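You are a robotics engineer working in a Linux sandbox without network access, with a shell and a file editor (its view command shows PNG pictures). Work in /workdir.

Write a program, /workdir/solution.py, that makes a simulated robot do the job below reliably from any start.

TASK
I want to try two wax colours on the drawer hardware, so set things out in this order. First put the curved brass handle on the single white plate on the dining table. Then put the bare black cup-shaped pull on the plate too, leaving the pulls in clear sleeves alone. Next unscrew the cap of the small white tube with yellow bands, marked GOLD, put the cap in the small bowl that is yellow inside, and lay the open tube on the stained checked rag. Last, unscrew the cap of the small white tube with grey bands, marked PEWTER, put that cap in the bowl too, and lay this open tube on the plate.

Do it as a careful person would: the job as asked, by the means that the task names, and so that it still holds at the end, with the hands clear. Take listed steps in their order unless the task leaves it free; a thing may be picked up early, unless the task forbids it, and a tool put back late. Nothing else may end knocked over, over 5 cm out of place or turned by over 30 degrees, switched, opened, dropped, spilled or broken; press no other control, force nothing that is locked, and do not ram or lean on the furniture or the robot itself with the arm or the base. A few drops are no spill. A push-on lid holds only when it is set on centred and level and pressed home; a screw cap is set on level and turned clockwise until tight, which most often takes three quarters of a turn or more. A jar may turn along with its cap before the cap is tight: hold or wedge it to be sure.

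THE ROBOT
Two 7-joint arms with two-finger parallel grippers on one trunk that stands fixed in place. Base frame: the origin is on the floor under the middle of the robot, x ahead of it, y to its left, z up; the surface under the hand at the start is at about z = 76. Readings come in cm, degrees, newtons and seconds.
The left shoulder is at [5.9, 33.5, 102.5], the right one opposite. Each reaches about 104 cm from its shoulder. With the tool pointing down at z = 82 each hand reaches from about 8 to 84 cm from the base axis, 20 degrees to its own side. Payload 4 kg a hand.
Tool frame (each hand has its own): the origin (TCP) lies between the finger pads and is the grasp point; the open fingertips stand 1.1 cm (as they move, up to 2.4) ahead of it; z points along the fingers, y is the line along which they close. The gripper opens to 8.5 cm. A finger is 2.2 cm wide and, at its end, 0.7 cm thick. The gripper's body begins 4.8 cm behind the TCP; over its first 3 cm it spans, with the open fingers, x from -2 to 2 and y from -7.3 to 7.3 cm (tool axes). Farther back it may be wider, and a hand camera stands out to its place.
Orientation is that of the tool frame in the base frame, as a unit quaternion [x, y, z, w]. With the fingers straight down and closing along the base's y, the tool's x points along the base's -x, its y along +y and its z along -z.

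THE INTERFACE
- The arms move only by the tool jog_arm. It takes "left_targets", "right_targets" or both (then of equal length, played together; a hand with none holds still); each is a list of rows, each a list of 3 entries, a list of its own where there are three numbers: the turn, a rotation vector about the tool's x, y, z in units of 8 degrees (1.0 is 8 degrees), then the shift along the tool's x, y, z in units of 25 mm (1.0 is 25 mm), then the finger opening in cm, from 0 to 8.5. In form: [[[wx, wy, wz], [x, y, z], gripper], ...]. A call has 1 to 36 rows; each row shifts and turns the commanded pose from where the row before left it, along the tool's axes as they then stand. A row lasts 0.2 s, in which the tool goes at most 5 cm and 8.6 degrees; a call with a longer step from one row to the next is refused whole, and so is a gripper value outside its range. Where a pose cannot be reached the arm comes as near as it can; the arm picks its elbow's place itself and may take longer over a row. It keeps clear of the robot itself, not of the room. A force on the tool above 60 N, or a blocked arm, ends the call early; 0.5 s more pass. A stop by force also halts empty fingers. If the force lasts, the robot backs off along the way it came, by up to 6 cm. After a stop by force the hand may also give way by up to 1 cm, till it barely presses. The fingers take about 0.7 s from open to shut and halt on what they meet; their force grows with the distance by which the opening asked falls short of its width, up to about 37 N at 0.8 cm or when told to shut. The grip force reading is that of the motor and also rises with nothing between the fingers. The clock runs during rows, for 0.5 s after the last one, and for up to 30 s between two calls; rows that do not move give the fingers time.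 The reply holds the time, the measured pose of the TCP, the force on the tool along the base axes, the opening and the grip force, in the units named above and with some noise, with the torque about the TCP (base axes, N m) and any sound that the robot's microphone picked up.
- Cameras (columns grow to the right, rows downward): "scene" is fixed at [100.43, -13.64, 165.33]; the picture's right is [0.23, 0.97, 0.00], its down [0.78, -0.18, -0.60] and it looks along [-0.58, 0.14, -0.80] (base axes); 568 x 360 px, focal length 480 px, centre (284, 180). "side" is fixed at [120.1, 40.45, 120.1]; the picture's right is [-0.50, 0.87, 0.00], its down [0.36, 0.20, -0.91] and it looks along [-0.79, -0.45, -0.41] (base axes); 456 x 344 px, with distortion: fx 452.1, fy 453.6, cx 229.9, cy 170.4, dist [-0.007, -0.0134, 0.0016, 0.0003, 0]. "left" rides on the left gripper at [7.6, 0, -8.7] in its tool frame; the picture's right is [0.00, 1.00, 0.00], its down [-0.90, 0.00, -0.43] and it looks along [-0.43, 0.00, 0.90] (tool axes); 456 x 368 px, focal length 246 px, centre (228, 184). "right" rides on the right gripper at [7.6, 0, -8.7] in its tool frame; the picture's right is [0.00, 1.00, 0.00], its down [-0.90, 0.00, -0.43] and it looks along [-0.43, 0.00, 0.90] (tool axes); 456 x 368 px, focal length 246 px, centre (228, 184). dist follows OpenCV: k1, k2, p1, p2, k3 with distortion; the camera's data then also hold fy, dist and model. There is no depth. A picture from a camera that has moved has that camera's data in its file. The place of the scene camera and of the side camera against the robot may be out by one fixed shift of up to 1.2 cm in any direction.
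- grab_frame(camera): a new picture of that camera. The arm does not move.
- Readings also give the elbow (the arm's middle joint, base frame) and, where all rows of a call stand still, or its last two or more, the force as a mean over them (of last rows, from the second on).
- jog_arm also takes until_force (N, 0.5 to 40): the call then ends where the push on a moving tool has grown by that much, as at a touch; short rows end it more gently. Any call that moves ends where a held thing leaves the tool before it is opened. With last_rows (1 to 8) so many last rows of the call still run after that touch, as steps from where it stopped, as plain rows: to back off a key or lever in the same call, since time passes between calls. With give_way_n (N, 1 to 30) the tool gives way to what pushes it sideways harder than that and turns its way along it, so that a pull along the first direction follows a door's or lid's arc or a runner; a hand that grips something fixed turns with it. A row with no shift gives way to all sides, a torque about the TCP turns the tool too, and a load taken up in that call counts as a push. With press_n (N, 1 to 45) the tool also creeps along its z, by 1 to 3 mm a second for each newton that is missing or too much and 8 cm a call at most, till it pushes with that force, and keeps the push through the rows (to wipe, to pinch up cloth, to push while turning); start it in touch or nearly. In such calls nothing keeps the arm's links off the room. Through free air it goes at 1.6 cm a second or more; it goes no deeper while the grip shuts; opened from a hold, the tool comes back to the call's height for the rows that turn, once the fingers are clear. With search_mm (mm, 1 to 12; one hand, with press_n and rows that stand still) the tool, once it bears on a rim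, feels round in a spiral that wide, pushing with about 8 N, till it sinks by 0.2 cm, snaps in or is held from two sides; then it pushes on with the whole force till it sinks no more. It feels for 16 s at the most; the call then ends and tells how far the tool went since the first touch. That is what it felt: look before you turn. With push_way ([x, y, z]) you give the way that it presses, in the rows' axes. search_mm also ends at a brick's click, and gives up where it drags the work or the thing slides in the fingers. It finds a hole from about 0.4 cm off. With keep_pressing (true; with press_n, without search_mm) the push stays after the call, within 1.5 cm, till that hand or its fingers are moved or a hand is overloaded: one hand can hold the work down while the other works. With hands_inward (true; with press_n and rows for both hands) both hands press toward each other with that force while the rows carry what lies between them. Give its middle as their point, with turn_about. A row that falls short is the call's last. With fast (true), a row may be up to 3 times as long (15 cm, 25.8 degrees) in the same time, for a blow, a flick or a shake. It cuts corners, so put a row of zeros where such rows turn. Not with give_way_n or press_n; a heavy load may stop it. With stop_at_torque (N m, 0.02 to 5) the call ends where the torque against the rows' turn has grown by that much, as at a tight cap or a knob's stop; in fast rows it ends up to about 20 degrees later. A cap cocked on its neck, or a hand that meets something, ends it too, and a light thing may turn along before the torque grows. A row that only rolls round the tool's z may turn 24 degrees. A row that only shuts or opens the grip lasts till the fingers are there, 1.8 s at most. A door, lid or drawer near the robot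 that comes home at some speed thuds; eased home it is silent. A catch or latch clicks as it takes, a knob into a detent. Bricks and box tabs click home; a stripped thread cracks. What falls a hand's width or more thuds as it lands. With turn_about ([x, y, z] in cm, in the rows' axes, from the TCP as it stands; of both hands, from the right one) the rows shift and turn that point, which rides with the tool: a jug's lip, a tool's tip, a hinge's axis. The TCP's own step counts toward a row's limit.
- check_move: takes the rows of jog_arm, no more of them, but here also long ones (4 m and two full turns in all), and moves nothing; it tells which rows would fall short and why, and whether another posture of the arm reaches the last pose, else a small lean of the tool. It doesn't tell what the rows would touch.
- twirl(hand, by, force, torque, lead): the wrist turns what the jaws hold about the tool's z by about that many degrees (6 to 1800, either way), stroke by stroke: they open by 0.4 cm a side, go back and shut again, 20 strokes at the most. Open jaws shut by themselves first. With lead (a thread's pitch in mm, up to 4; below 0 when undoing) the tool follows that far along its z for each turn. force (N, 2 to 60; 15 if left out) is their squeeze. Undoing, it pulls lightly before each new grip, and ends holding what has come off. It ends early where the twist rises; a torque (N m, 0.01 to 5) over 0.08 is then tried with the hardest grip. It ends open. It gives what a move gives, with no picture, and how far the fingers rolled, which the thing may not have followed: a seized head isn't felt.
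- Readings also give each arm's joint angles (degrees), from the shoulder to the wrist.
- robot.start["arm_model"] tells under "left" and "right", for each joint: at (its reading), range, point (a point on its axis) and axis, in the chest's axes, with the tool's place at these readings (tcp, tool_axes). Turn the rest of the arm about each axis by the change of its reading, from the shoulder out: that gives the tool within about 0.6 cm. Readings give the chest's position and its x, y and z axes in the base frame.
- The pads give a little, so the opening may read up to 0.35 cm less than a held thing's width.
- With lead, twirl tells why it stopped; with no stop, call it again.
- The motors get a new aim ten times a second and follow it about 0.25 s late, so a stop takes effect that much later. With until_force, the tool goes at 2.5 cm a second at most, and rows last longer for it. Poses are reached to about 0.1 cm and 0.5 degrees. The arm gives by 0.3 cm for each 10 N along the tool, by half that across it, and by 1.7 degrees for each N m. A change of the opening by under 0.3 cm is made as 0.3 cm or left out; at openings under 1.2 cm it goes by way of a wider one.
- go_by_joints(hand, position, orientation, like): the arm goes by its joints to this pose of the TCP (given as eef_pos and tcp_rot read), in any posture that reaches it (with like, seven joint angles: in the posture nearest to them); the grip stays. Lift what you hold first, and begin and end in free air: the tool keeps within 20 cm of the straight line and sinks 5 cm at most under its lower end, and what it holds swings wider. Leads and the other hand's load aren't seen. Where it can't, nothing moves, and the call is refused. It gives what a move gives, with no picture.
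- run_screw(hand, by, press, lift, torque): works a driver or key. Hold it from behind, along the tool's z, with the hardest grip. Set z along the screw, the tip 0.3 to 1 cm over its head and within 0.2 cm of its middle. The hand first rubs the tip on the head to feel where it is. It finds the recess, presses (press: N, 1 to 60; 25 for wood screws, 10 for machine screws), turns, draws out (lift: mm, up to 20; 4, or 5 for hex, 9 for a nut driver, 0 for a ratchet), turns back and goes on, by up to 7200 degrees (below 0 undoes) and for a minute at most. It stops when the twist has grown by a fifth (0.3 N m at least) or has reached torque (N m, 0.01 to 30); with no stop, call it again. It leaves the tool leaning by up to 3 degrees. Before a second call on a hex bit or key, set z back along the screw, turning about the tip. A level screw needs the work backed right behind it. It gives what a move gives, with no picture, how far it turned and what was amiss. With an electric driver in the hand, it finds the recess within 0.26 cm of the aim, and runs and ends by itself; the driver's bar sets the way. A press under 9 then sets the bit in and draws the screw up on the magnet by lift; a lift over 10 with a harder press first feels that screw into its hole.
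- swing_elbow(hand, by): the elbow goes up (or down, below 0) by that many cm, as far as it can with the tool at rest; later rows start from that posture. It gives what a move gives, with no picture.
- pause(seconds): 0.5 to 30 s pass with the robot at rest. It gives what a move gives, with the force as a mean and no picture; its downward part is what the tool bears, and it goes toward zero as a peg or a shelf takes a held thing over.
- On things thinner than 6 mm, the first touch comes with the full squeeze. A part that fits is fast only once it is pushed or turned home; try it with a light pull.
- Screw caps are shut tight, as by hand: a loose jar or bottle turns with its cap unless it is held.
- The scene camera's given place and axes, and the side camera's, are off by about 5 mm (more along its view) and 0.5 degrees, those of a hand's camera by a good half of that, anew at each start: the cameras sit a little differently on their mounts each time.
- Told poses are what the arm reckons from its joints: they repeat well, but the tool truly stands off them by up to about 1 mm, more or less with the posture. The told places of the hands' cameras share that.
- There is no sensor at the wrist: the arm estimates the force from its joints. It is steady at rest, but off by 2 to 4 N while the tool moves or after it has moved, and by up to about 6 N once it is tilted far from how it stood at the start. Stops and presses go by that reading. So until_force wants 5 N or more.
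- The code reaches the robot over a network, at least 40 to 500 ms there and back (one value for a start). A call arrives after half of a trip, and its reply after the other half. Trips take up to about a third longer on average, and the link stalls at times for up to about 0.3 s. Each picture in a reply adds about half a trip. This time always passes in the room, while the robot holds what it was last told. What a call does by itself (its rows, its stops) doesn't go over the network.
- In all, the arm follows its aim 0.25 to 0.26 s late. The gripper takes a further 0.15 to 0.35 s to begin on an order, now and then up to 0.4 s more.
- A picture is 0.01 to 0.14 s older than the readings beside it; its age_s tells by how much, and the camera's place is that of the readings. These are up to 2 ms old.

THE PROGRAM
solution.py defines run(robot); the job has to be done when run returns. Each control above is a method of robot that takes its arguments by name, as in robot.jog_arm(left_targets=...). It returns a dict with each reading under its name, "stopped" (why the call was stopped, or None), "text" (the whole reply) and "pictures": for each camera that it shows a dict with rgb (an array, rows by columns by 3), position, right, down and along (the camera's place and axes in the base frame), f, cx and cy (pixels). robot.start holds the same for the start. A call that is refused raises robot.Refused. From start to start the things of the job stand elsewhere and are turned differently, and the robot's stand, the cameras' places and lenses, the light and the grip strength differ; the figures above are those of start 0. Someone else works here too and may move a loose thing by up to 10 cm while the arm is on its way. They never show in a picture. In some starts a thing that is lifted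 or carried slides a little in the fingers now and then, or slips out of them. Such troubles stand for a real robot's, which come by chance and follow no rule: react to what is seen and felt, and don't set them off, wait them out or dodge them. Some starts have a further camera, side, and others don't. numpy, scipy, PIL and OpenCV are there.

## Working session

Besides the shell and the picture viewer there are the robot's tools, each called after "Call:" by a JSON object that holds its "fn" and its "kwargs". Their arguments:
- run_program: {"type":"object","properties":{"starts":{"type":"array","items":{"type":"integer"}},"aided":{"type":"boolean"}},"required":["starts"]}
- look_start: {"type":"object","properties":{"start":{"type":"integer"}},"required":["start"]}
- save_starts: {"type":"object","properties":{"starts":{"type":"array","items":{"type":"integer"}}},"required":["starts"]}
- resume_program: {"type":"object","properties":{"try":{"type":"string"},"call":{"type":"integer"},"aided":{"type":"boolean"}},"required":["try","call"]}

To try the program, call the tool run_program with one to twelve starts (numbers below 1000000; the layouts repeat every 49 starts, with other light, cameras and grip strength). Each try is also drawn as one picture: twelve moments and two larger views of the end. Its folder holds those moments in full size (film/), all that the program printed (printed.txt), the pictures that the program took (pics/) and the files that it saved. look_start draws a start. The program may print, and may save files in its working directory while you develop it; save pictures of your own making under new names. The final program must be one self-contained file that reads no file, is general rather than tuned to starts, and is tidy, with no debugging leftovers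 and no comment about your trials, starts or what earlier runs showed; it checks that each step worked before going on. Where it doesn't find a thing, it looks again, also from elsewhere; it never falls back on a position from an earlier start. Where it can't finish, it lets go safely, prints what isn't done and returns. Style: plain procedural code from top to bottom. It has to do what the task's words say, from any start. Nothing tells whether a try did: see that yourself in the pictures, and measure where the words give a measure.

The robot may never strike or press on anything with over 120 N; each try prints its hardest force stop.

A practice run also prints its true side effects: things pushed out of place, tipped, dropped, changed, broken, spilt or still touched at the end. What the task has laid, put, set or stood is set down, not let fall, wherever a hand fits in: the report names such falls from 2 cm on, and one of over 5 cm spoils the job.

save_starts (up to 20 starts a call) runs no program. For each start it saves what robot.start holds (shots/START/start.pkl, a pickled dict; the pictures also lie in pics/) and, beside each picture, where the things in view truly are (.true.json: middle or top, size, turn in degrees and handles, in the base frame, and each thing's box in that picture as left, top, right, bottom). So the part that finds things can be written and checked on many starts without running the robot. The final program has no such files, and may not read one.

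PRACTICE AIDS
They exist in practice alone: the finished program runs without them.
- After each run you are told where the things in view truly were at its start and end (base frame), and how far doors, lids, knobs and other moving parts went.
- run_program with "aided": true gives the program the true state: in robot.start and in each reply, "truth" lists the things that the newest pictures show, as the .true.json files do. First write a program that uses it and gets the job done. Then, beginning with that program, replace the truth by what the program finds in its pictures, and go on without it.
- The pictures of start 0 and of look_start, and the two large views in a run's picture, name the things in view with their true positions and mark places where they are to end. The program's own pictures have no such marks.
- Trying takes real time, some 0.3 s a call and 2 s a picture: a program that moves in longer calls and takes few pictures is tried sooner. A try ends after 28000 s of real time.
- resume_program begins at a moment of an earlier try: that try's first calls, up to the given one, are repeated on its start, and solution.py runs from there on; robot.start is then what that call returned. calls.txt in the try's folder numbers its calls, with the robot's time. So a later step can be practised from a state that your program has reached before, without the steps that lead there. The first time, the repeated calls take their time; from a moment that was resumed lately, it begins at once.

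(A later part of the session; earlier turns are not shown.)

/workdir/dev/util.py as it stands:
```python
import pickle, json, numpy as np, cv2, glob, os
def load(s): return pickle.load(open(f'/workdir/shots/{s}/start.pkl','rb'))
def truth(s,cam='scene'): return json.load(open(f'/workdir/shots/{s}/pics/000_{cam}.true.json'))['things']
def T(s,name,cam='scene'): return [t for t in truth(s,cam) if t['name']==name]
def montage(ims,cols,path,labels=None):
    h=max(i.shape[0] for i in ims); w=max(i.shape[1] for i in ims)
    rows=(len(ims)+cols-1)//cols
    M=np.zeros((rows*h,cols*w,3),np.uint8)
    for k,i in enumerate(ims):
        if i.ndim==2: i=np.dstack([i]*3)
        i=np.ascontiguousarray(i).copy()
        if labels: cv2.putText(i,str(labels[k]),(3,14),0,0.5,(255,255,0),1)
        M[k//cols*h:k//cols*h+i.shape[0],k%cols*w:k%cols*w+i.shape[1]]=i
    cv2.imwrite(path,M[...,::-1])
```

View /workdir/view/scene0.png

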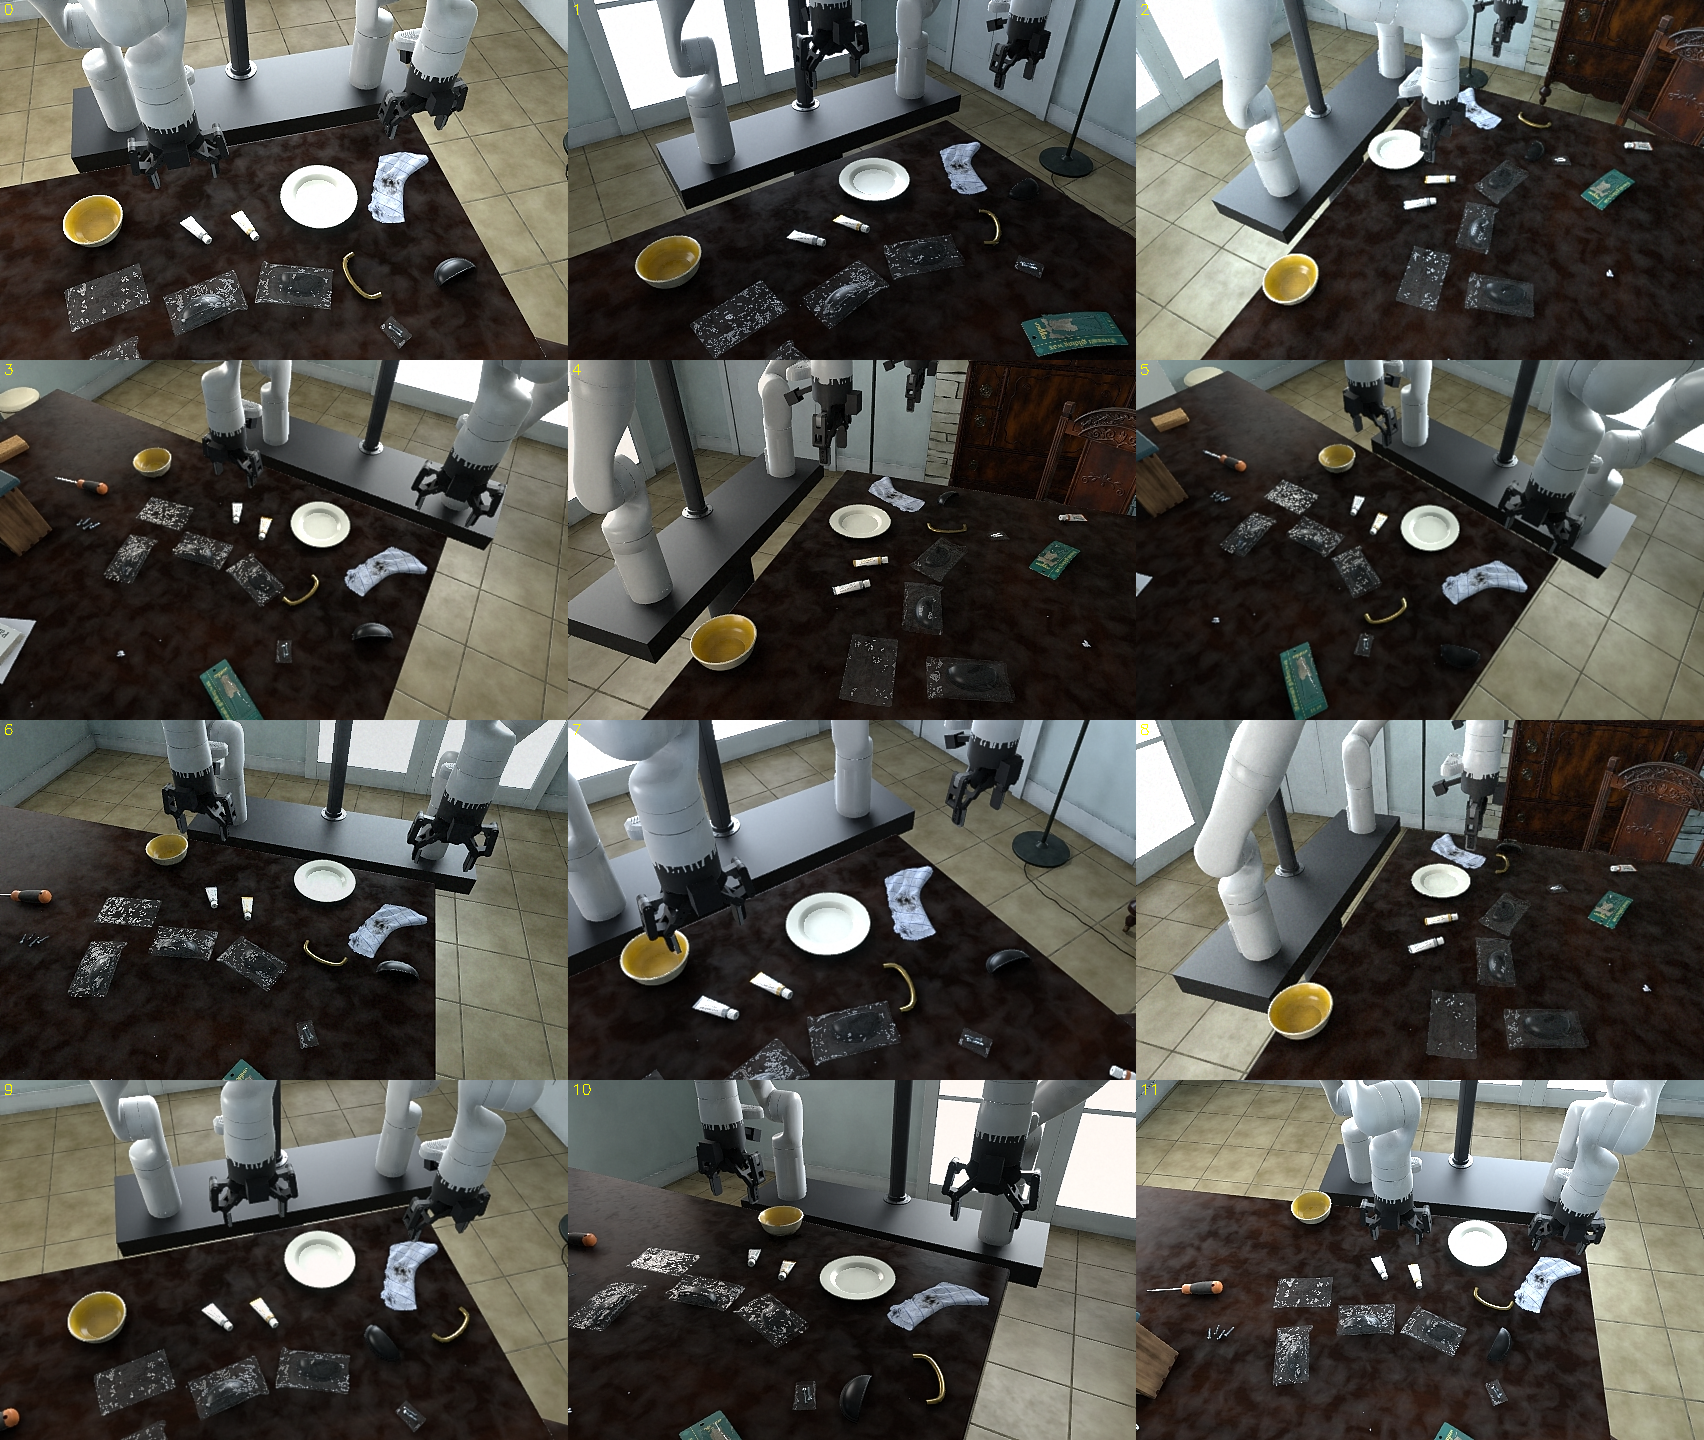

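```bash
cd /workdir/dev; python3 -c "
from util import *
ss=list(range(12,24))
montage([load(s)['pictures']['left']['rgb'] for s in ss],4,f'../view/left12.png',ss)
montage([load(s)['pictures']['right']['rgb'] for s in ss],4,f'../view/right12.png',ss)
names=set()
for s in range(39):
  for c in ['scene','left','right','side']:
    for t in truth(s,c): names.add((t['name'],str(t.get('size'))))
print(names)
"
```

```text
{('checked rag', 'None'), ('empty sleeve', 'None'), ('gold wax tube', '[2.8, 1.9, 7.8]'), ('tea plate', '[17.0, 17.0, 2.0]'), ('cup pull', '[9.6, 4.0, 2.3]'), ('curved brass handle', '[11.1, 4.3, 1.4]'), ('pull sleeve', 'None'), ('machine screw', '[2.8, 0.8, 0.8]'), ('screw bag', 'None'), ('pewter wax tube', '[2.8, 1.9, 7.8]'), ('tube cap', '[1.5, 1.5, 1.4]'), ('wrapped cup pull', '[9.6, 4.0, 2.3]'), ('small bowl', '[12.0, 11.7, 4.6]')}
```

View /workdir/view/left12.png

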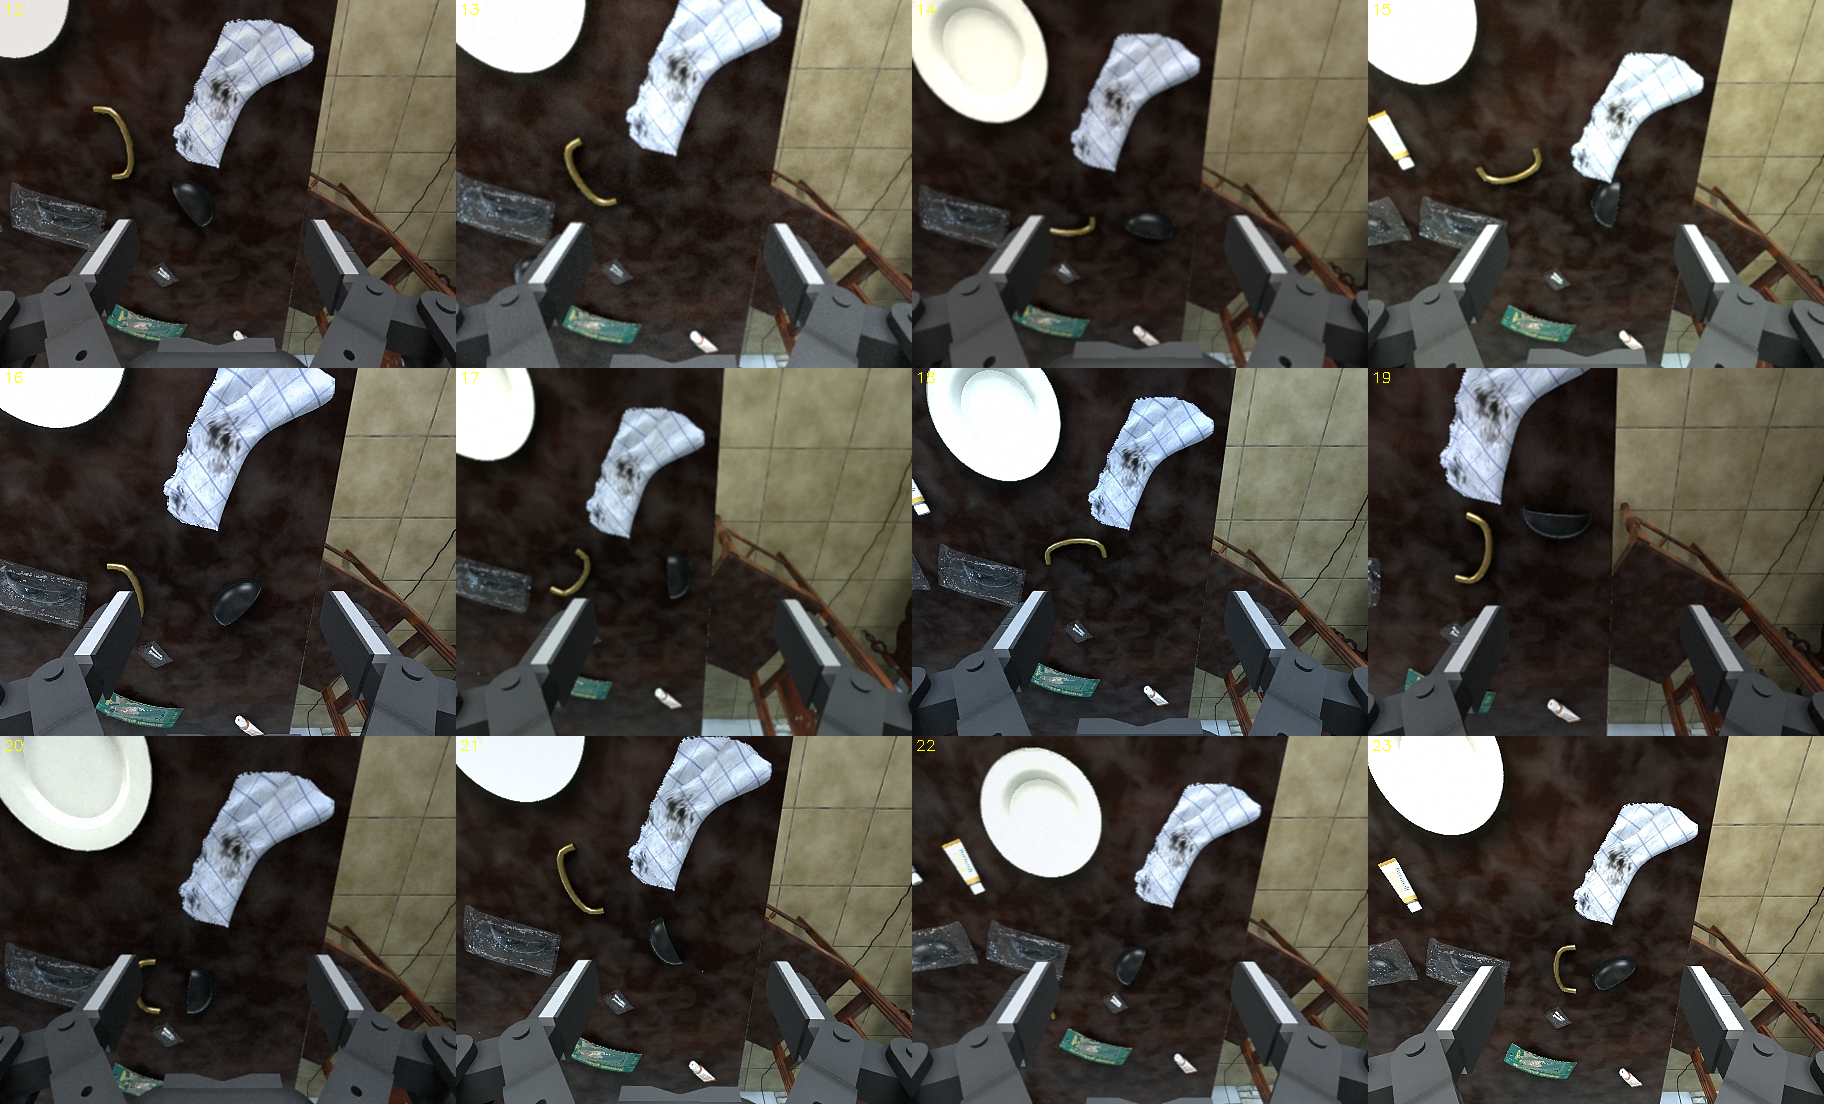

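View /workdir/view/right12.png

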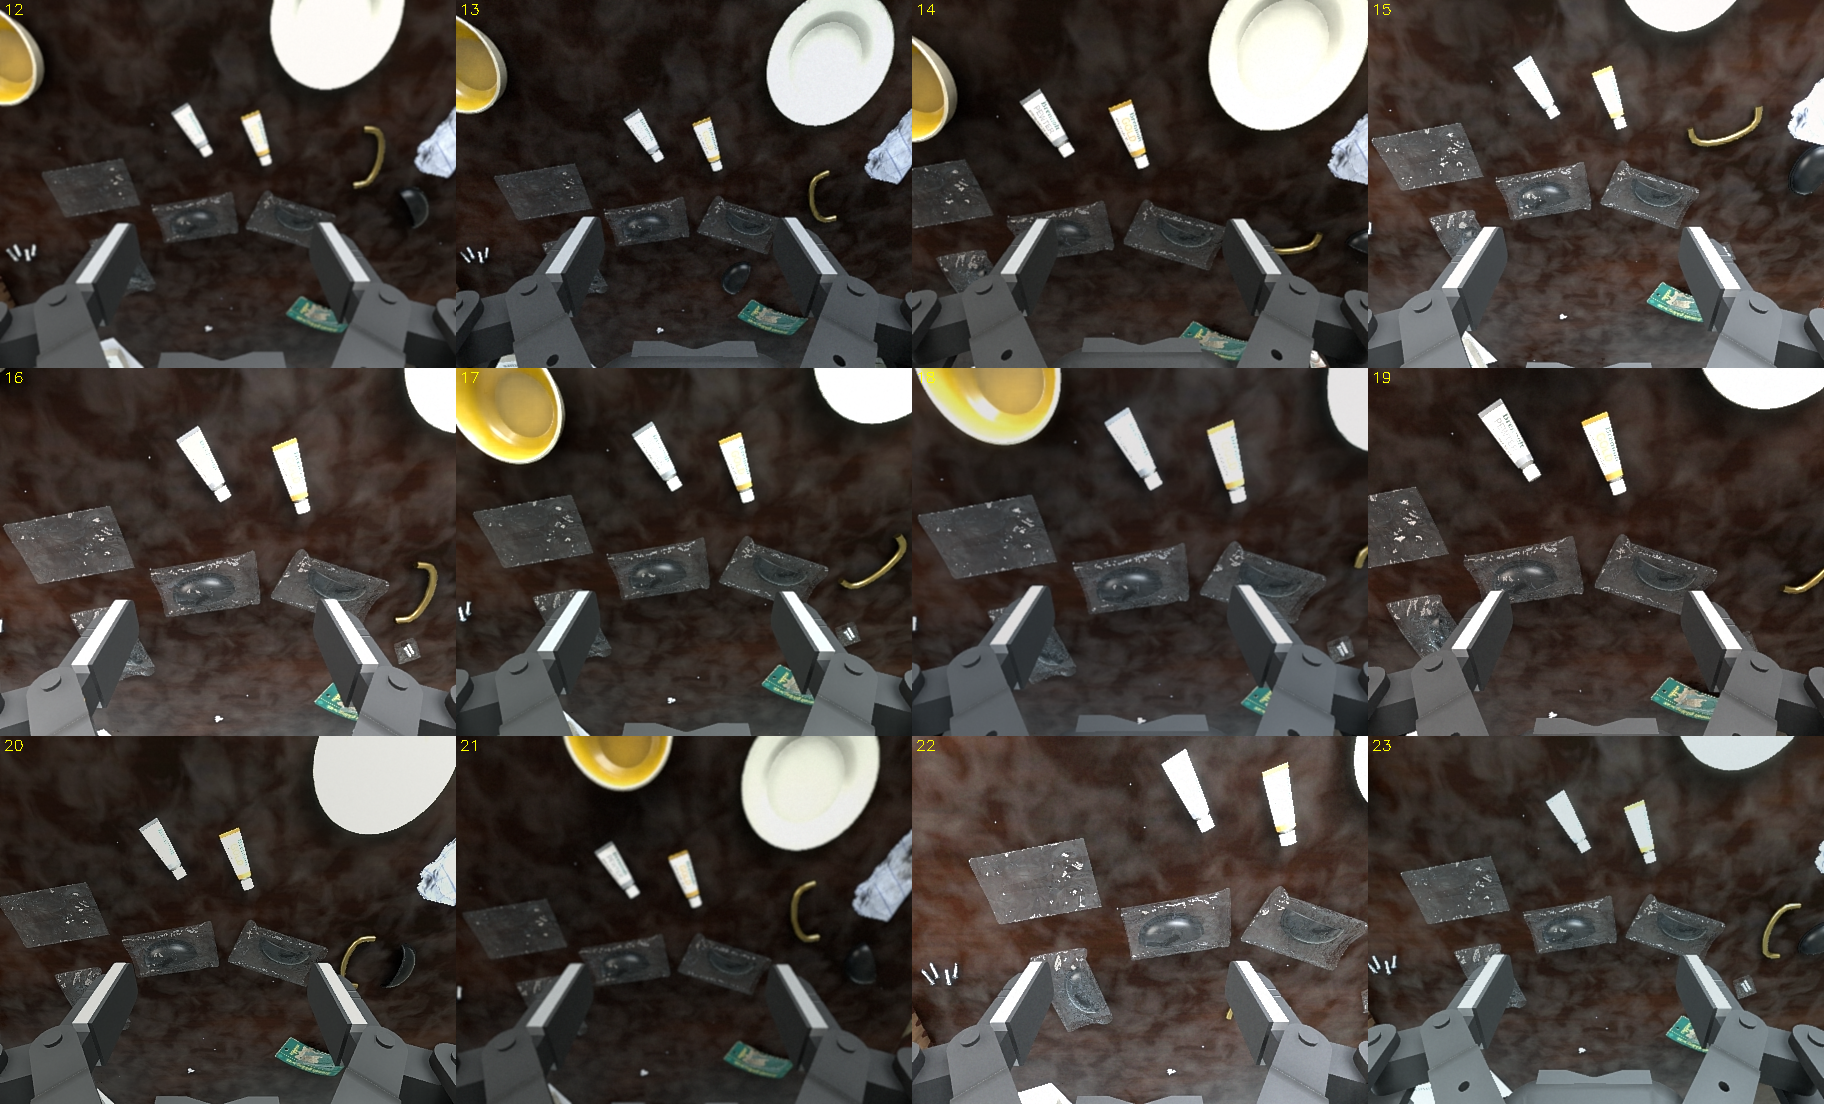

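```bash
cd /workdir; cat > dev/lib0.py <<'E'
import numpy as np, pickle, time, os
from scipy.spatial.transform import Rotation as Rot
S={}
def note(r):
    S['r']=r
    if 'truth' in r: S['truth']=r['truth']
    return r
def pose(h):
    r=S['r']; return np.array(r[h+'_eef_pos'],float), Rot.from_quat(r[h+'_tcp_rot']).as_matrix()
def Rz(a): return Rot.from_euler('z',a,degrees=True).as_matrix()
def Ry(a): return Rot.from_euler('y',a,degrees=True).as_matrix()
def Rx(a): return Rot.from_euler('x',a,degrees=True).as_matrix()
DOWN=np.diag([-1.,1,-1])
def ori(yaw,pitch=0): return Rz(yaw)@Ry(-pitch)@DOWN
def rows_to(h,p,R,g,step=4.,turn=8.,start=None):
    p0,R0=start or pose(h)
    w=Rot.from_matrix(R0.T@R).as_rotvec()
    n=max(1,int(np.ceil(np.linalg.norm(p-p0)/step)),int(np.ceil(np.degrees(np.linalg.norm(w))/turn)))
    rows=[]
    for i in range(n):
        Ri=R0@Rot.from_rotvec(w*i/n).as_matrix()
        rows.append([list(np.degrees(w)/n/8),list(Ri.T@(p-p0)/n/2.5),g])
    return rows
def move(h,p=None,R=None,g=None,step=4.,turn=8.,**kw):
    p0,R0=pose(h)
    p=p0 if p is None else np.array(p,float); R=R0 if R is None else R
    if g is not None: S[h+'g']=g
    rows=rows_to(h,p,R,S.get(h+'g',8.5),step,turn)
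    for k in range(0,len(rows),36):
        r=note(S['robot'].jog_arm(**{h+'_targets':rows[k:k+36]},**kw))
        if r['stopped']: break
    p1,R1=pose(h)
    print(h,'move',np.round(p,2),'err',np.round(p1-p,2),round(np.degrees(Rot.from_matrix(R1.T@R).magnitude()),2),'stop',r['stopped'],'F',r[h+'_ft_force'],'gap',r[h+'_finger_gap'],r[h+'_grip_force'],'q',r[h+'_joint angles'],'t',r['clock'])
    return r
def grip(h,g):
    S[h+'g']=g
    r=note(S['robot'].jog_arm(**{h+'_targets':[[[0,0,0],[0,0,0],g]]}))
    print(h,'grip',g,'gap',r[h+'_finger_gap'],r[h+'_grip_force'],'F',r[h+'_ft_force'],r[h+'_eef_pos'],r['stopped'],'t',r['clock'])
    return r
def shot(cam,name):
    r=note(S['robot'].grab_frame(camera=cam))
    pickle.dump(r,open(name+'.pkl','wb'))
    return r
def thing(name,k=0):
    t=S['truth']
    if isinstance(t,dict): t=t['things']
    return [x for x in t if x['name']==name][k]
def begin(robot):
    S['robot']=robot; note(robot.start)
E
cat dev/lib0.py > solution.py; cat >> solution.py <<'E'
def run(robot):
    begin(robot)
    print(os.getcwd(), os.path.exists('/workdir/dev'), [a for a in dir(robot) if a[0]!='_'])
    print(type(robot.start['truth']), str(robot.start['truth'])[:300])
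    T={n:thing(n) for n in ['cup pull','curved brass handle','tea plate','gold wax tube','small bowl','pewter wax tube']}
    t=time.time()
    c=np.array(T['cup pull']['centre'])
    r=move('left',c+[0,0,9],ori(13))
    print(r['text'],list(r),list(r['pictures']),time.time()-t)
    r=shot('left','pull_a'); print(r['text'],list(r),time.time()-t)
    move('left',c+[0,0,7],ori(103)); shot('left','pull_b')
    move('left',c+[3,0,6],ori(193)); shot('left','pull_c')
    c=np.array(T['curved brass handle']['centre'])
    move('left',c+[0,0,8],ori(104)); shot('left','handle_a')
    move('left',c+[0,0,8],ori(14)); shot('left','handle_b')
    c=np.array(T['tea plate']['centre'])
    move('left',c+[0,0,12],ori(14)); shot('left','plate_a')
    move('right',[40,-39,92],ori(-20)); shot('right','bowl_a')
    c=np.array(T['gold wax tube']['centre'])
    move('left',c+[0,0,6],ori(20)); shot('left','gold_a')
    move('left',c+[0,0,4],ori(110)); shot('left','gold_b')
    c=np.array(T['pewter wax tube']['centre'])
    move('left',c+[0,0,6],ori(30)); shot('left','pewter_a')
    r=robot.check_move(left_targets=rows_to('left',np.array([50,-35,82.]),ori(30),8.5)); print(r)
    r=robot.check_move(left_targets=rows_to('left',np.array([45,0,90.]),ori(-100),8.5)); print(r)
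    for g in [6,4,2,0]:
        grip('left',g); shot('left',f'g{g}')
    move('left',[36,-12,82],ori(30))
    r=move('left',[36,-12,77.5],step=0.3,until_force=5); print(r['text'])
    r=note(robot.pause(seconds=0.5)); print(r['text'])
    move('left',[36,-12,82])
    for g in [2,4,6,8.5]:
        grip('left',g)
        move('left',[36,-12,79.5])
        r=move('left',[36,-12,76.5],step=0.1,until_force=5)
        move('left',[36,-12,82])
    print(time.time()-t)
E
```

```text
(no output)
```

Call:
{"fn": "run_program", "kwargs": {"starts": [0], "aided": true}}

```text
start 0: the program crashed; ended at 2 s after 2 calls; force stops 0; side effects: none; picture: runs/003_start0/film.png
truly, at the start (base frame, cm): curved brass handle middle [64.0, 10.8, 76.5], turned -166.0 degrees; tea plate middle [43.5, 8.6, 77.0], turned 6.0 degrees; cup pull middle [66.3, 30.0, 77.1], turned 103.0 degrees; gold wax tube middle [46.6, -8.6, 76.7], turned 110.0 degrees; small bowl middle [40.1, -39.2, 78.3], turned -133.0 degrees; checked rag middle [42.9, 28.0, 76.3], its own corners [[37.8, 36.7, 76.8], [35.5, 26.0, 76.3], [52.8, 20.3, 76.1], [53.7, 24.9, 76.6]], 100% lying open; pewter wax tube middle [45.3, -19.0, 76.7], turned 120.0 degrees; tube cap middle [48.5, -17.1, 77.2], turned 120.0 degrees; tube cap middle [50.1, -7.3, 77.2], turned 110.0 degrees; pull sleeve middle [61.9, -19.3, 77.0], its own corners [[65.4, -11.6, 76.8], [56.2, -12.8, 76.4], [59.2, -27.1, 77.0], [67.3, -25.7, 77.0]], 92% lying open; wrapped cup pull middle [62.2, -20.4, 77.2], turned 100.0 degrees; pull sleeve middle [62.7, -1.8, 77.0], its own corners [[55.8, -6.7, 76.9], [64.4, -10.3, 76.4], [69.0, 3.6, 77.0], [61.2, 6.4, 77.0]], 93% lying open; wrapped cup pull middle [63.0, -0.7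, 77.2], turned -110.0 degrees; empty sleeve middle [56.0, -37.8, 76.1], its own corners [[52.7, -46.2, 76.2], [61.9, -44.5, 76.3], [59.2, -29.8, 76.1], [50.2, -31.4, 76.3]], 100% lying open; machine screw middle [75.2, 14.5, 76.4], turned 37.0 degrees; machine screw middle [75.8, 14.2, 76.4], turned -142.0 degrees
truly, at the end (base frame, cm): curved brass handle middle [64.0, 10.8, 76.5], turned -166.0 degrees; tea plate middle [43.5, 8.6, 77.0], turned 6.0 degrees; cup pull middle [66.3, 30.0, 77.1], turned 103.0 degrees; gold wax tube middle [46.6, -8.6, 76.7], turned 110.0 degrees; small bowl middle [40.1, -39.2, 78.3], turned -133.0 degrees; checked rag middle [42.9, 28.0, 76.3], its own corners [[37.8, 36.7, 76.8], [35.5, 26.0, 76.3], [52.8, 20.3, 76.1], [53.7, 24.9, 76.6]], 100% lying open; pewter wax tube middle [45.3, -19.0, 76.7], turned 120.0 degrees; machine screw middle [75.2, 14.5, 76.4], turned 37.0 degrees; screw bag middle [75.8, 14.1, 76.4], its own corners [[79.0, 13.6, 76.2], [77.1, 17.1, 76.2], [72.8, 14.5, 76.5], [74.4, 11.4, 76.5]], 98% lying open; machine screw middle [75.8, 14.2, 76.4], turned -142.0 degrees; tube cap middle [48.5, -17.1, 77.2], turned 120.0 degrees; tube cap middle [92.6, 28.6, 77.2], turned -60.0 degrees; tube cap middle [50.1, -7.3, 77.2], turned 110.0 degrees; pull sleeve middle [61.9, -19.3, 77.0], its own corners [[65.4, -11.6, 76.8], [56.2, -12.8, 76.4], [59.2, -27.1, 77.0], [67.3, -25.7, 77.0]], 92% lying open; wrapped cup pull middle [62.2, -20.4, 77.2], turned 100.0 degrees; wrapped cup pull middle [63.0, -0.7, 77.2], turned -110.0 degrees
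/workdir/runs/003_start0 True ['Refused', 'start']
<class 'list'> [{'name': 'curved brass handle', 'centre': [64.0, 10.8, 76.5], 'size': [11.1, 4.3, 1.4], 'yaw': -166.0, 'tilt': 0, 'foot_top_z': [75.8, 77.2]}, {'name': 'tea plate', 'centre': [43.5, 8.6, 77.0], 'size': [17.0, 17.0, 2.0], 'yaw': 6.0, 'tilt': 0, 'foot_top_z': [76.0, 78.0]}, {'name': 'cup pull', 'cent
left move [66.3 30.  86.1] err [0.08 0.08 0.01] 0.29 stop None F [-1.2, -0.3, 0.9] gap 8.53 0.1 q [-7.5, 51.2, -22.0, 64.8, 18.3, 67.1, 153.0] t 2.0
clock: 2.0
left_eef_pos: [66.38, 30.08, 86.11]
left_tcp_rot: [-0.112, 0.994, -0.002, 0.001]
left_ft_force: [-1.2, -0.3, 0.9]
left_moment: [0.22, -0.13, -0.04]
left_finger_gap: 8.53
left_grip_force: 0.1
left_joint angles: [-7.5, 51.2, -22.0, 64.8, 18.3, 67.1, 153.0]
left_elbow: [38.31, 37.89, 129.0]
right_eef_pos: [51.44, -17.71, 103.22]
right_tcp_rot: [0.001, 1.0, -0.001, 0.0]
right_ft_force: [-0.5, -0.1, -0.5]
right_moment: [0.03, -0.08, 0.01]
right_finger_gap: 8.53
right_grip_force: 0.0
right_joint angles: [-7.5, 30.4, -44.2, 77.1, 21.0, 80.8, 143.9]
right_elbow: [26.6, -36.5, 139.0]
left joints allow a turn about the tool's z of: [40.0, -360.0]
chest position: [0.01, 0.01, 102.47]
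chest axes: [[1.0, 0.0, 0.0], [0.0, 1.0, 0.0], [0.0, 0.0, 1.0]] ['stopped', 'text', 'clock', 'left_eef_pos', 'left_tcp_rot', 'left_ft_force', 'left_moment', 'left_finger_gap', 'left_grip_force', 'left_joint angles', 'left_elbow', 'right_eef_pos', 'right_tcp_rot', 'right_ft_force', 'right_moment', 'right_finger_gap', 'right_grip_force', 'right_joint angles', 'right_elbow', "left joints allow a turn about the tool's z of", 'chest position', 'chest axes', 'truth', 'pictures'] [] 1.3264939785003662
taken ['stopped', 'text', 'taken', 'truth', 'pictures'] 1.9807038307189941
Traceback (most recent call last):
  File "solution.py", line 60, in run
    move('left',c+[0,0,7],ori(103)); shot('left','pull_b')
    ~~~~^^^^^^^^^^^^^^^^^^^^^^^^^^^
  File "solution.py", line 25, in move
    p0,R0=pose(h)
          ~~~~^^^
  File "solution.py", line 9, in pose
    r=S['r']; return np.array(r[h+'_eef_pos'],float), Rot.from_quat(r[h+'_tcp_rot']).as_matrix()
                              ~^^^^^^^^^^^^^^
KeyError: 'left_eef_pos'
```

```bash
cd /workdir; sed -i "s/^    S\['r'\]=r$/    if 'clock' in r: S['r']=r/" dev/lib0.py solution.py; sed -i "s/    print(r\['text'\],list(r),list(r\['pictures'\]),time.time()-t)//; s/; print(r\['text'\])$//; s/^    print(type(robot.start.*//" solution.py; grep -n "S\['r'\]=r" solution.py
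```

```text
5:    if 'clock' in r: S['r']=r
```

Call:
{"fn": "run_program", "kwargs": {"starts": [0], "aided": true}}

```text
start 0: the program ran to its end; ended at 76 s after 50 calls; force stops 0; side effects: none; picture: runs/004_start0/film.png
truly, at the start (base frame, cm): curved brass handle middle [64.0, 10.8, 76.5], turned -166.0 degrees; tea plate middle [43.5, 8.6, 77.0], turned 6.0 degrees; cup pull middle [66.3, 30.0, 77.1], turned 103.0 degrees; gold wax tube middle [46.6, -8.6, 76.7], turned 110.0 degrees; small bowl middle [40.1, -39.2, 78.3], turned -133.0 degrees; checked rag middle [42.9, 28.0, 76.3], its own corners [[37.8, 36.7, 76.8], [35.5, 26.0, 76.3], [52.8, 20.3, 76.1], [53.7, 24.9, 76.6]], 100% lying open; pewter wax tube middle [45.3, -19.0, 76.7], turned 120.0 degrees; tube cap middle [48.5, -17.1, 77.2], turned 120.0 degrees; tube cap middle [50.1, -7.3, 77.2], turned 110.0 degrees; pull sleeve middle [61.9, -19.3, 77.0], its own corners [[65.4, -11.6, 76.8], [56.2, -12.8, 76.4], [59.2, -27.1, 77.0], [67.3, -25.7, 77.0]], 92% lying open; wrapped cup pull middle [62.2, -20.4, 77.2], turned 100.0 degrees; pull sleeve middle [62.7, -1.8, 77.0], its own corners [[55.8, -6.7, 76.9], [64.4, -10.3, 76.4], [69.0, 3.6, 77.0], [61.2, 6.4, 77.0]], 93% lying open; wrapped cup pull middle [63.0, -0.7, 77.2], turned -110.0 degrees; empty sleeve middle [56.0, -37.8, 76.1], its own corners [[52.7, -46.2, 76.2], [61.9, -44.5, 76.3], [59.2, -29.8, 76.1], [50.2, -31.4, 76.3]], 100% lying open; machine screw middle [75.2, 14.5, 76.4], turned 37.0 degrees; machine screw middle [75.8, 14.2, 76.4], turned -142.0 degrees
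truly, at the end (base frame, cm): curved brass handle middle [64.0, 10.8, 76.5], turned -166.0 degrees; tea plate middle [43.5, 8.6, 77.0], turned 6.0 degrees; cup pull middle [66.3, 30.0, 77.1], turned 103.0 degrees; gold wax tube middle [46.6, -8.6, 76.7], turned 110.0 degrees; small bowl middle [40.1, -39.2, 78.3], turned -133.0 degrees; checked rag middle [42.9, 28.0, 76.3], its own corners [[37.8, 36.7, 76.8], [35.5, 26.0, 76.3], [52.8, 20.3, 76.1], [53.7, 24.9, 76.6]], 100% lying open; pewter wax tube middle [45.3, -19.0, 76.7], turned 120.0 degrees; tube cap middle [48.5, -17.1, 77.2], turned 120.0 degrees; tube cap middle [50.1, -7.3, 77.2], turned 110.0 degrees; empty sleeve middle [56.0, -37.8, 76.1], its own corners [[52.7, -46.2, 76.2], [61.9, -44.5, 76.3], [59.2, -29.8, 76.1], [50.2, -31.4, 76.3]], 100% lying open; pull sleeve middle [61.9, -19.3, 77.0], its own corners [[65.4, -11.6, 76.8], [56.2, -12.8, 76.4], [59.2, -27.1, 77.0], [67.3, -25.7, 77.0]], 92% lying open; wrapped cup pull middle [62.2, -20.4, 77.2], turned 100.0 degrees; pull sleeve middle [62.7, -1.8, 77.0], its own corners [[55.8, -6.7, 76.9], [64.4, -10.3, 76.4], [69.0, 3.6, 77.0], [61.2, 6.4, 77.0]], 93% lying open; wrapped cup pull middle [63.0, -0.7, 77.2], turned -110.0 degrees; pull sleeve middle [73.2, -35.0, 77.0], its own corners [[65.3, -32.2, 76.8], [67.3, -41.4, 76.4], [81.3, -37.1, 77.0], [79.2, -29.2, 77.1]], 92% lying open; wrapped cup pull middle [74.3, -34.7, 77.2], turned -165.0 degrees
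ped in row 16 (left hand): the force on the tool changed by as much as was asked; the commanded pose now lies on the row's line, as far along as the tool got F [-0.1, -1.7, 1.8] gap 2.01 0.0 q [48.5, 49.0, -13.4, 84.5, 13.4, 48.4, 83.9] t 50.2
left move [ 36. -12.  82.] err [-0.03  0.03  0.05] 0.21 stop None F [-0.2, -1.0, -0.1] gap 2.01 0.1 q [47.9, 45.7, -14.4, 83.3, 12.8, 52.8, 84.3] t 51.1
left grip 4 gap 4.0 0.0 F [0.0, -1.6, -0.2] [35.98, -11.99, 81.95] None t 52.3
left move [ 36.  -12.   79.5] err [ 0.03 -0.03  0.05] 0.0 stop None F [-1.5, -0.1, 0.6] gap 4.0 0.0 q [48.1, 48.0, -14.1, 84.1, 13.5, 49.9, 83.8] t 53.1
left move [ 36.  -12.   76.5] err [ 0.04 -0.01  1.72] 0.0 stop stopped in row 17 (left hand): the force on the tool changed by as much as was asked; the commanded pose now lies on the row's line, as far along as the tool got F [-0.2, -1.3, 1.5] gap 4.0 0.1 q [48.2, 49.2, -13.9, 84.6, 13.9, 48.2, 83.5] t 57.2
left move [ 36. -12.  82.] err [-0.08  0.    0.05] 0.21 stop None F [0.5, -1.4, 0.1] gap 4.0 0.1 q [47.7, 45.8, -14.9, 83.4, 13.3, 52.8, 83.9] t 58.0
left grip 6 gap 6.01 0.1 F [0.1, -1.6, 0.6] [35.93, -12.01, 81.94] None t 59.5
left move [ 36.  -12.   79.5] err [0.   0.03 0.02] 0.0 stop None F [-1.2, -1.3, 0.0] gap 6.01 0.0 q [47.8, 48.0, -14.5, 84.3, 14.0, 49.7, 83.4] t 60.3
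left move [ 36.  -12.   76.5] err [0.03 0.02 1.38] 0.0 stop stopped in row 21 (left hand): the force on the tool changed by as much as was asked; the commanded pose now lies on the row's line, as far along as the tool got F [-1.1, -1.0, 2.2] gap 6.01 0.0 q [47.9, 49.5, -14.3, 84.8, 14.5, 47.7, 83.0] t 65.1
left move [ 36. -12.  82.] err [-0.01  0.04  0.01] 0.16 stop None F [-1.2, -1.5, -0.1] gap 6.01 0.0 q [47.2, 45.8, -15.5, 83.5, 13.8, 52.7, 83.6] t 66.2
left grip 8.5 gap 8.49 0.1 F [-1.2, -1.6, 0.6] [35.99, -11.97, 82.01] None t 67.6
left move [ 36.  -12.   79.5] err [ 0.   -0.04 -0.03] 0.14 stop None F [-0.9, -0.7, 1.9] gap 8.49 0.0 q [47.5, 48.1, -15.1, 84.3, 14.5, 49.7, 83.0] t 68.4
left move [ 36.  -12.   76.5] err [ 0.06 -0.05  0.55] 0.0 stop stopped in row 29 (left hand): the force on the tool changed by as much as was asked; the commanded pose now lies on the row's line, as far along as the tool got F [-1.0, -1.6, 1.5] gap 8.53 0.1 q [47.8, 50.4, -14.6, 84.9, 15.3, 46.8, 82.4] t 74.8
left move [ 36. -12.  82.] err [-0.07  0.04  0.03] 0.11 stop None F [-1.5, -1.2, -1.2] gap 8.49 0.0 q [46.9, 45.8, -16.2, 83.6, 14.4, 52.7, 83.1] t 75.8
51.264190912246704
```

```bash
cd /workdir; ls runs/004_start0 runs/004_start0/pics | head -70 | tr '\n' ' '; head -24 runs/004_start0/printed.txt | cut -c1-700; cd dev; python3 -c "
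from util import *
ns='pull_a pull_b pull_c handle_a handle_b plate_a bowl_a gold_a gold_b pewter_a g2 g0'.split()
montage([list(pickle.load(open(f'../runs/004_start0/{n}.pkl','rb'))['pictures'].values())[0]['rgb'] for n in ns],4,'../view/a.png',ns)
"
```

```text
runs/004_start0: bowl_a.pkl calls.txt film film.png g0.pkl g2.pkl g4.pkl g6.pkl gold_a.pkl gold_b.pkl handle_a.pkl handle_b.pkl pewter_a.pkl pics plate_a.pkl printed.txt pull_a.pkl pull_b.pkl pull_c.pkl solution.py  runs/004_start0/pics: 000_left.json 000_left.png 000_right.json 000_right.png 000_scene.json 000_scene.png 000_side.json 000_side.png 002_left.json 002_left.png 005_left.json 005_left.png 007_left.json 007_left.png 010_left.json 010_left.png 012_left.json 012_left.png 015_left.json 015_left.png 017_right.json 017_right.png 019_left.json 019_left.png 022_left.json 022_left.png 024_left.json 024_left.png 028_left.json 028_left.png 031_left.json 031_left.png 033_left.json 033_left.png 035_left.json 035_left.png /workdir/runs/004_start0 True ['Refused', 'start']
left move [66.3 30.  86.1] err [0.08 0.08 0.01] 0.29 stop None F [-1.2, -0.3, 0.9] gap 8.53 0.1 q [-7.5, 51.2, -22.0, 64.8, 18.3, 67.1, 153.0] t 2.0
taken ['stopped', 'text', 'taken', 'truth', 'pictures'] 1.708268404006958
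left move [66.3 30.  84.1] err [-0.09 -0.04  0.05] 0.36 stop None F [-1.2, -0.5, 1.5] gap 8.53 0.2 q [3.0, 50.2, 0.4, 66.9, -0.1, 63.0, 73.9] t 5.4
left move [69.3 30.  83.1] err [ 0.   -0.06 -0.09] 0.49 stop None F [-1.7, -0.7, 0.2] gap 8.53 0.1 q [11.2, 55.9, 20.1, 58.6, -17.5, 68.2, -5.8] t 8.6
left move [64.  10.8 84.5] err [0.   0.09 0.05] 0.15 stop None F [-0.6, -0.7, -0.1] gap 8.53 0.0 q [21.0, 52.3, 0.6, 61.6, -0.7, 66.0, 55.8] t 11.8
left move [64.  10.8 84.5] err [-0.04  0.04  0.09] 0.47 stop None F [-1.2, -0.7, 0.8] gap 8.53 0.0 q [12.0, 54.1, -19.8, 60.9, 16.7, 67.5, 135.5] t 15.1
left move [43.5  8.6 89. ] err [ 0.06 -0.24  0.01] 0.28 stop None F [-0.3, 0.2, -0.4] gap 8.53 0.1 q [18.2, 30.8, -22.0, 98.9, 14.0, 53.0, 119.9] t 17.9
right move [ 40. -39.  92.] err [-0.07 -0.01  0.05] 0.12 stop None F [-0.1, 1.6, -0.1] gap 8.53 0.0 q [-41.5, 18.8, -39.4, 114.7, 15.0, 51.5, 154.0] t 20.2
left move [46.6 -8.6 82.7] err [-0.1   0.05 -0.14] 0.51 stop None F [-1.3, -0.4, 1.0] gap 8.53 0.1 q [36.6, 50.2, -18.2, 73.3, 16.7, 59.1, 103.2] t 22.2
left move [46.6 -8.6 80.7] err [-0.03 -0.02  0.14] 0.46 stop None F [-1.5, -1.1, 0.0] gap 8.53 0.0 q [47.5, 50.0, 4.1, 74.4, -4.2, 55.9, 27.3] t 26.2
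left move [ 45.3 -19.   82.7] err [0.02 0.07 0.02] 0.26 stop None F [-0.1, -1.0, 0.1] gap 8.53 0.1 q [47.6, 58.7, -13.7, 52.8, 12.6, 69.4, 90.8] t 29.2
{'stopped': None, 'text': 'left hand would fall short: row 3, 4, 5 (row 3: joint 4 at its end (1 is at the shoulder); short by 1.9 cm and 0.0 degrees; no clear posture reaches the last pose from here; it does with the tool turned by [-26.0, -15.0, 0.0] degrees about the base axes)', 'left hand would fall short': 'row 3, 4, 5 (row 3: joint 4 at its end (1 is at the shoulder); short by 1.9 cm and 0.0 degrees; no clear posture reaches the last pose from here; it does with the tool turned by [-26.0, -15.0, 0.0] degrees about the base axes)', 'truth': [{'name': 'curved brass handle', 'centre': [64.0, 10.8, 76.5], 'size': [11.1, 4.3, 1.4], 'yaw': -166.0, 'tilt': 0, 'foot_top_z': [75.8, 77.2]}, {'n
{'stopped': None, 'text': 'left hand would fall short: row 17 (row 17: joint 6, 7 at its end (1 is at the shoulder); short by 1.1 cm and 7.0 degrees; another posture of the arm reaches the last pose)', 'left hand would fall short': 'row 17 (row 17: joint 6, 7 at its end (1 is at the shoulder); short by 1.1 cm and 7.0 degrees; another posture of the arm reaches the last pose)', 'truth': [{'name': 'curved brass handle', 'centre': [64.0, 10.8, 76.5], 'size': [11.1, 4.3, 1.4], 'yaw': -166.0, 'tilt': 0, 'foot_top_z': [75.8, 77.2]}, {'name': 'tea plate', 'centre': [43.5, 8.6, 77.0], 'size': [17.0, 17.0, 2.0], 'yaw': 6.0, 'tilt': 0, 'foot_top_z': [76.0, 78.0]}, {'name': 'cup pull', 'centre': [66.3,
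left grip 6 gap 6.04 0.1 F [0.3, -0.7, -0.3] [45.34, -18.92, 82.77] None t 31.1
left grip 4 gap 4.03 0.1 F [0.3, -0.6, -0.2] [45.34, -18.92, 82.77] None t 32.6
left grip 2 gap 2.05 0.1 F [0.2, -0.7, -0.3] [45.34, -18.92, 82.77] None t 34.2
left grip 0 gap 0.0 27.3 F [0.3, -0.7, -0.3] [45.34, -18.93, 82.77] None t 35.6
left move [ 36. -12.  82.] err [0.04 0.03 0.04] 0.26 stop None F [-0.7, -0.7, 0.5] gap 0.0 26.6 q [47.6, 45.6, -14.8, 83.6, 13.2, 52.4, 84.0] t 37.2
left move [ 36.  -12.   77.5] err [-0.02  0.05  0.86] 0.16 stop stopped in row 16 (left hand): the force on the tool changed by as much as was asked; the commanded pose now lies on the row's line, as far along as the tool got F [-0.3, -0.8, 1.8] gap 0.0 26.8 q [48.7, 48.7, -12.9, 85.0, 12.8, 47.8, 84.2] t 41.0
left move [ 36. -12.  82.] err [ 0.   -0.02 -0.11] 0.29 stop None F [-0.3, -1.9, 0.8] gap 0.0 27.3 q [48.2, 45.9, -13.9, 83.2, 12.3, 52.8, 84.7] t 43.7
left grip 2 gap 2.01 0.0 F [-0.5, -2.3, 0.8] [36.01, -12.02, 81.98] None t 45.7
left move [ 36.  -12.   79.5] err [-0.01 -0.05 -0.03] 0.16 stop None F [-0.9, -1.1, 1.6] gap 2.01 0.0 q [48.4, 48.0, -13.5, 84.1, 13.0, 49.9, 84.2] t 46.5
left move [ 36.  -12.   76.5] err [ 0.   -0.03  1.89] 0.11 stop stopped in row 16 (left hand): the force on the tool changed by as much as was asked; the commanded pose now lies on the row's line, as far along as the tool got F [-0.1, -1.7, 1.8] gap 2.01 0.0 q [48.5, 49.0, -13.4, 84.5, 13.4, 48.4, 83.9] t 50.2
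```

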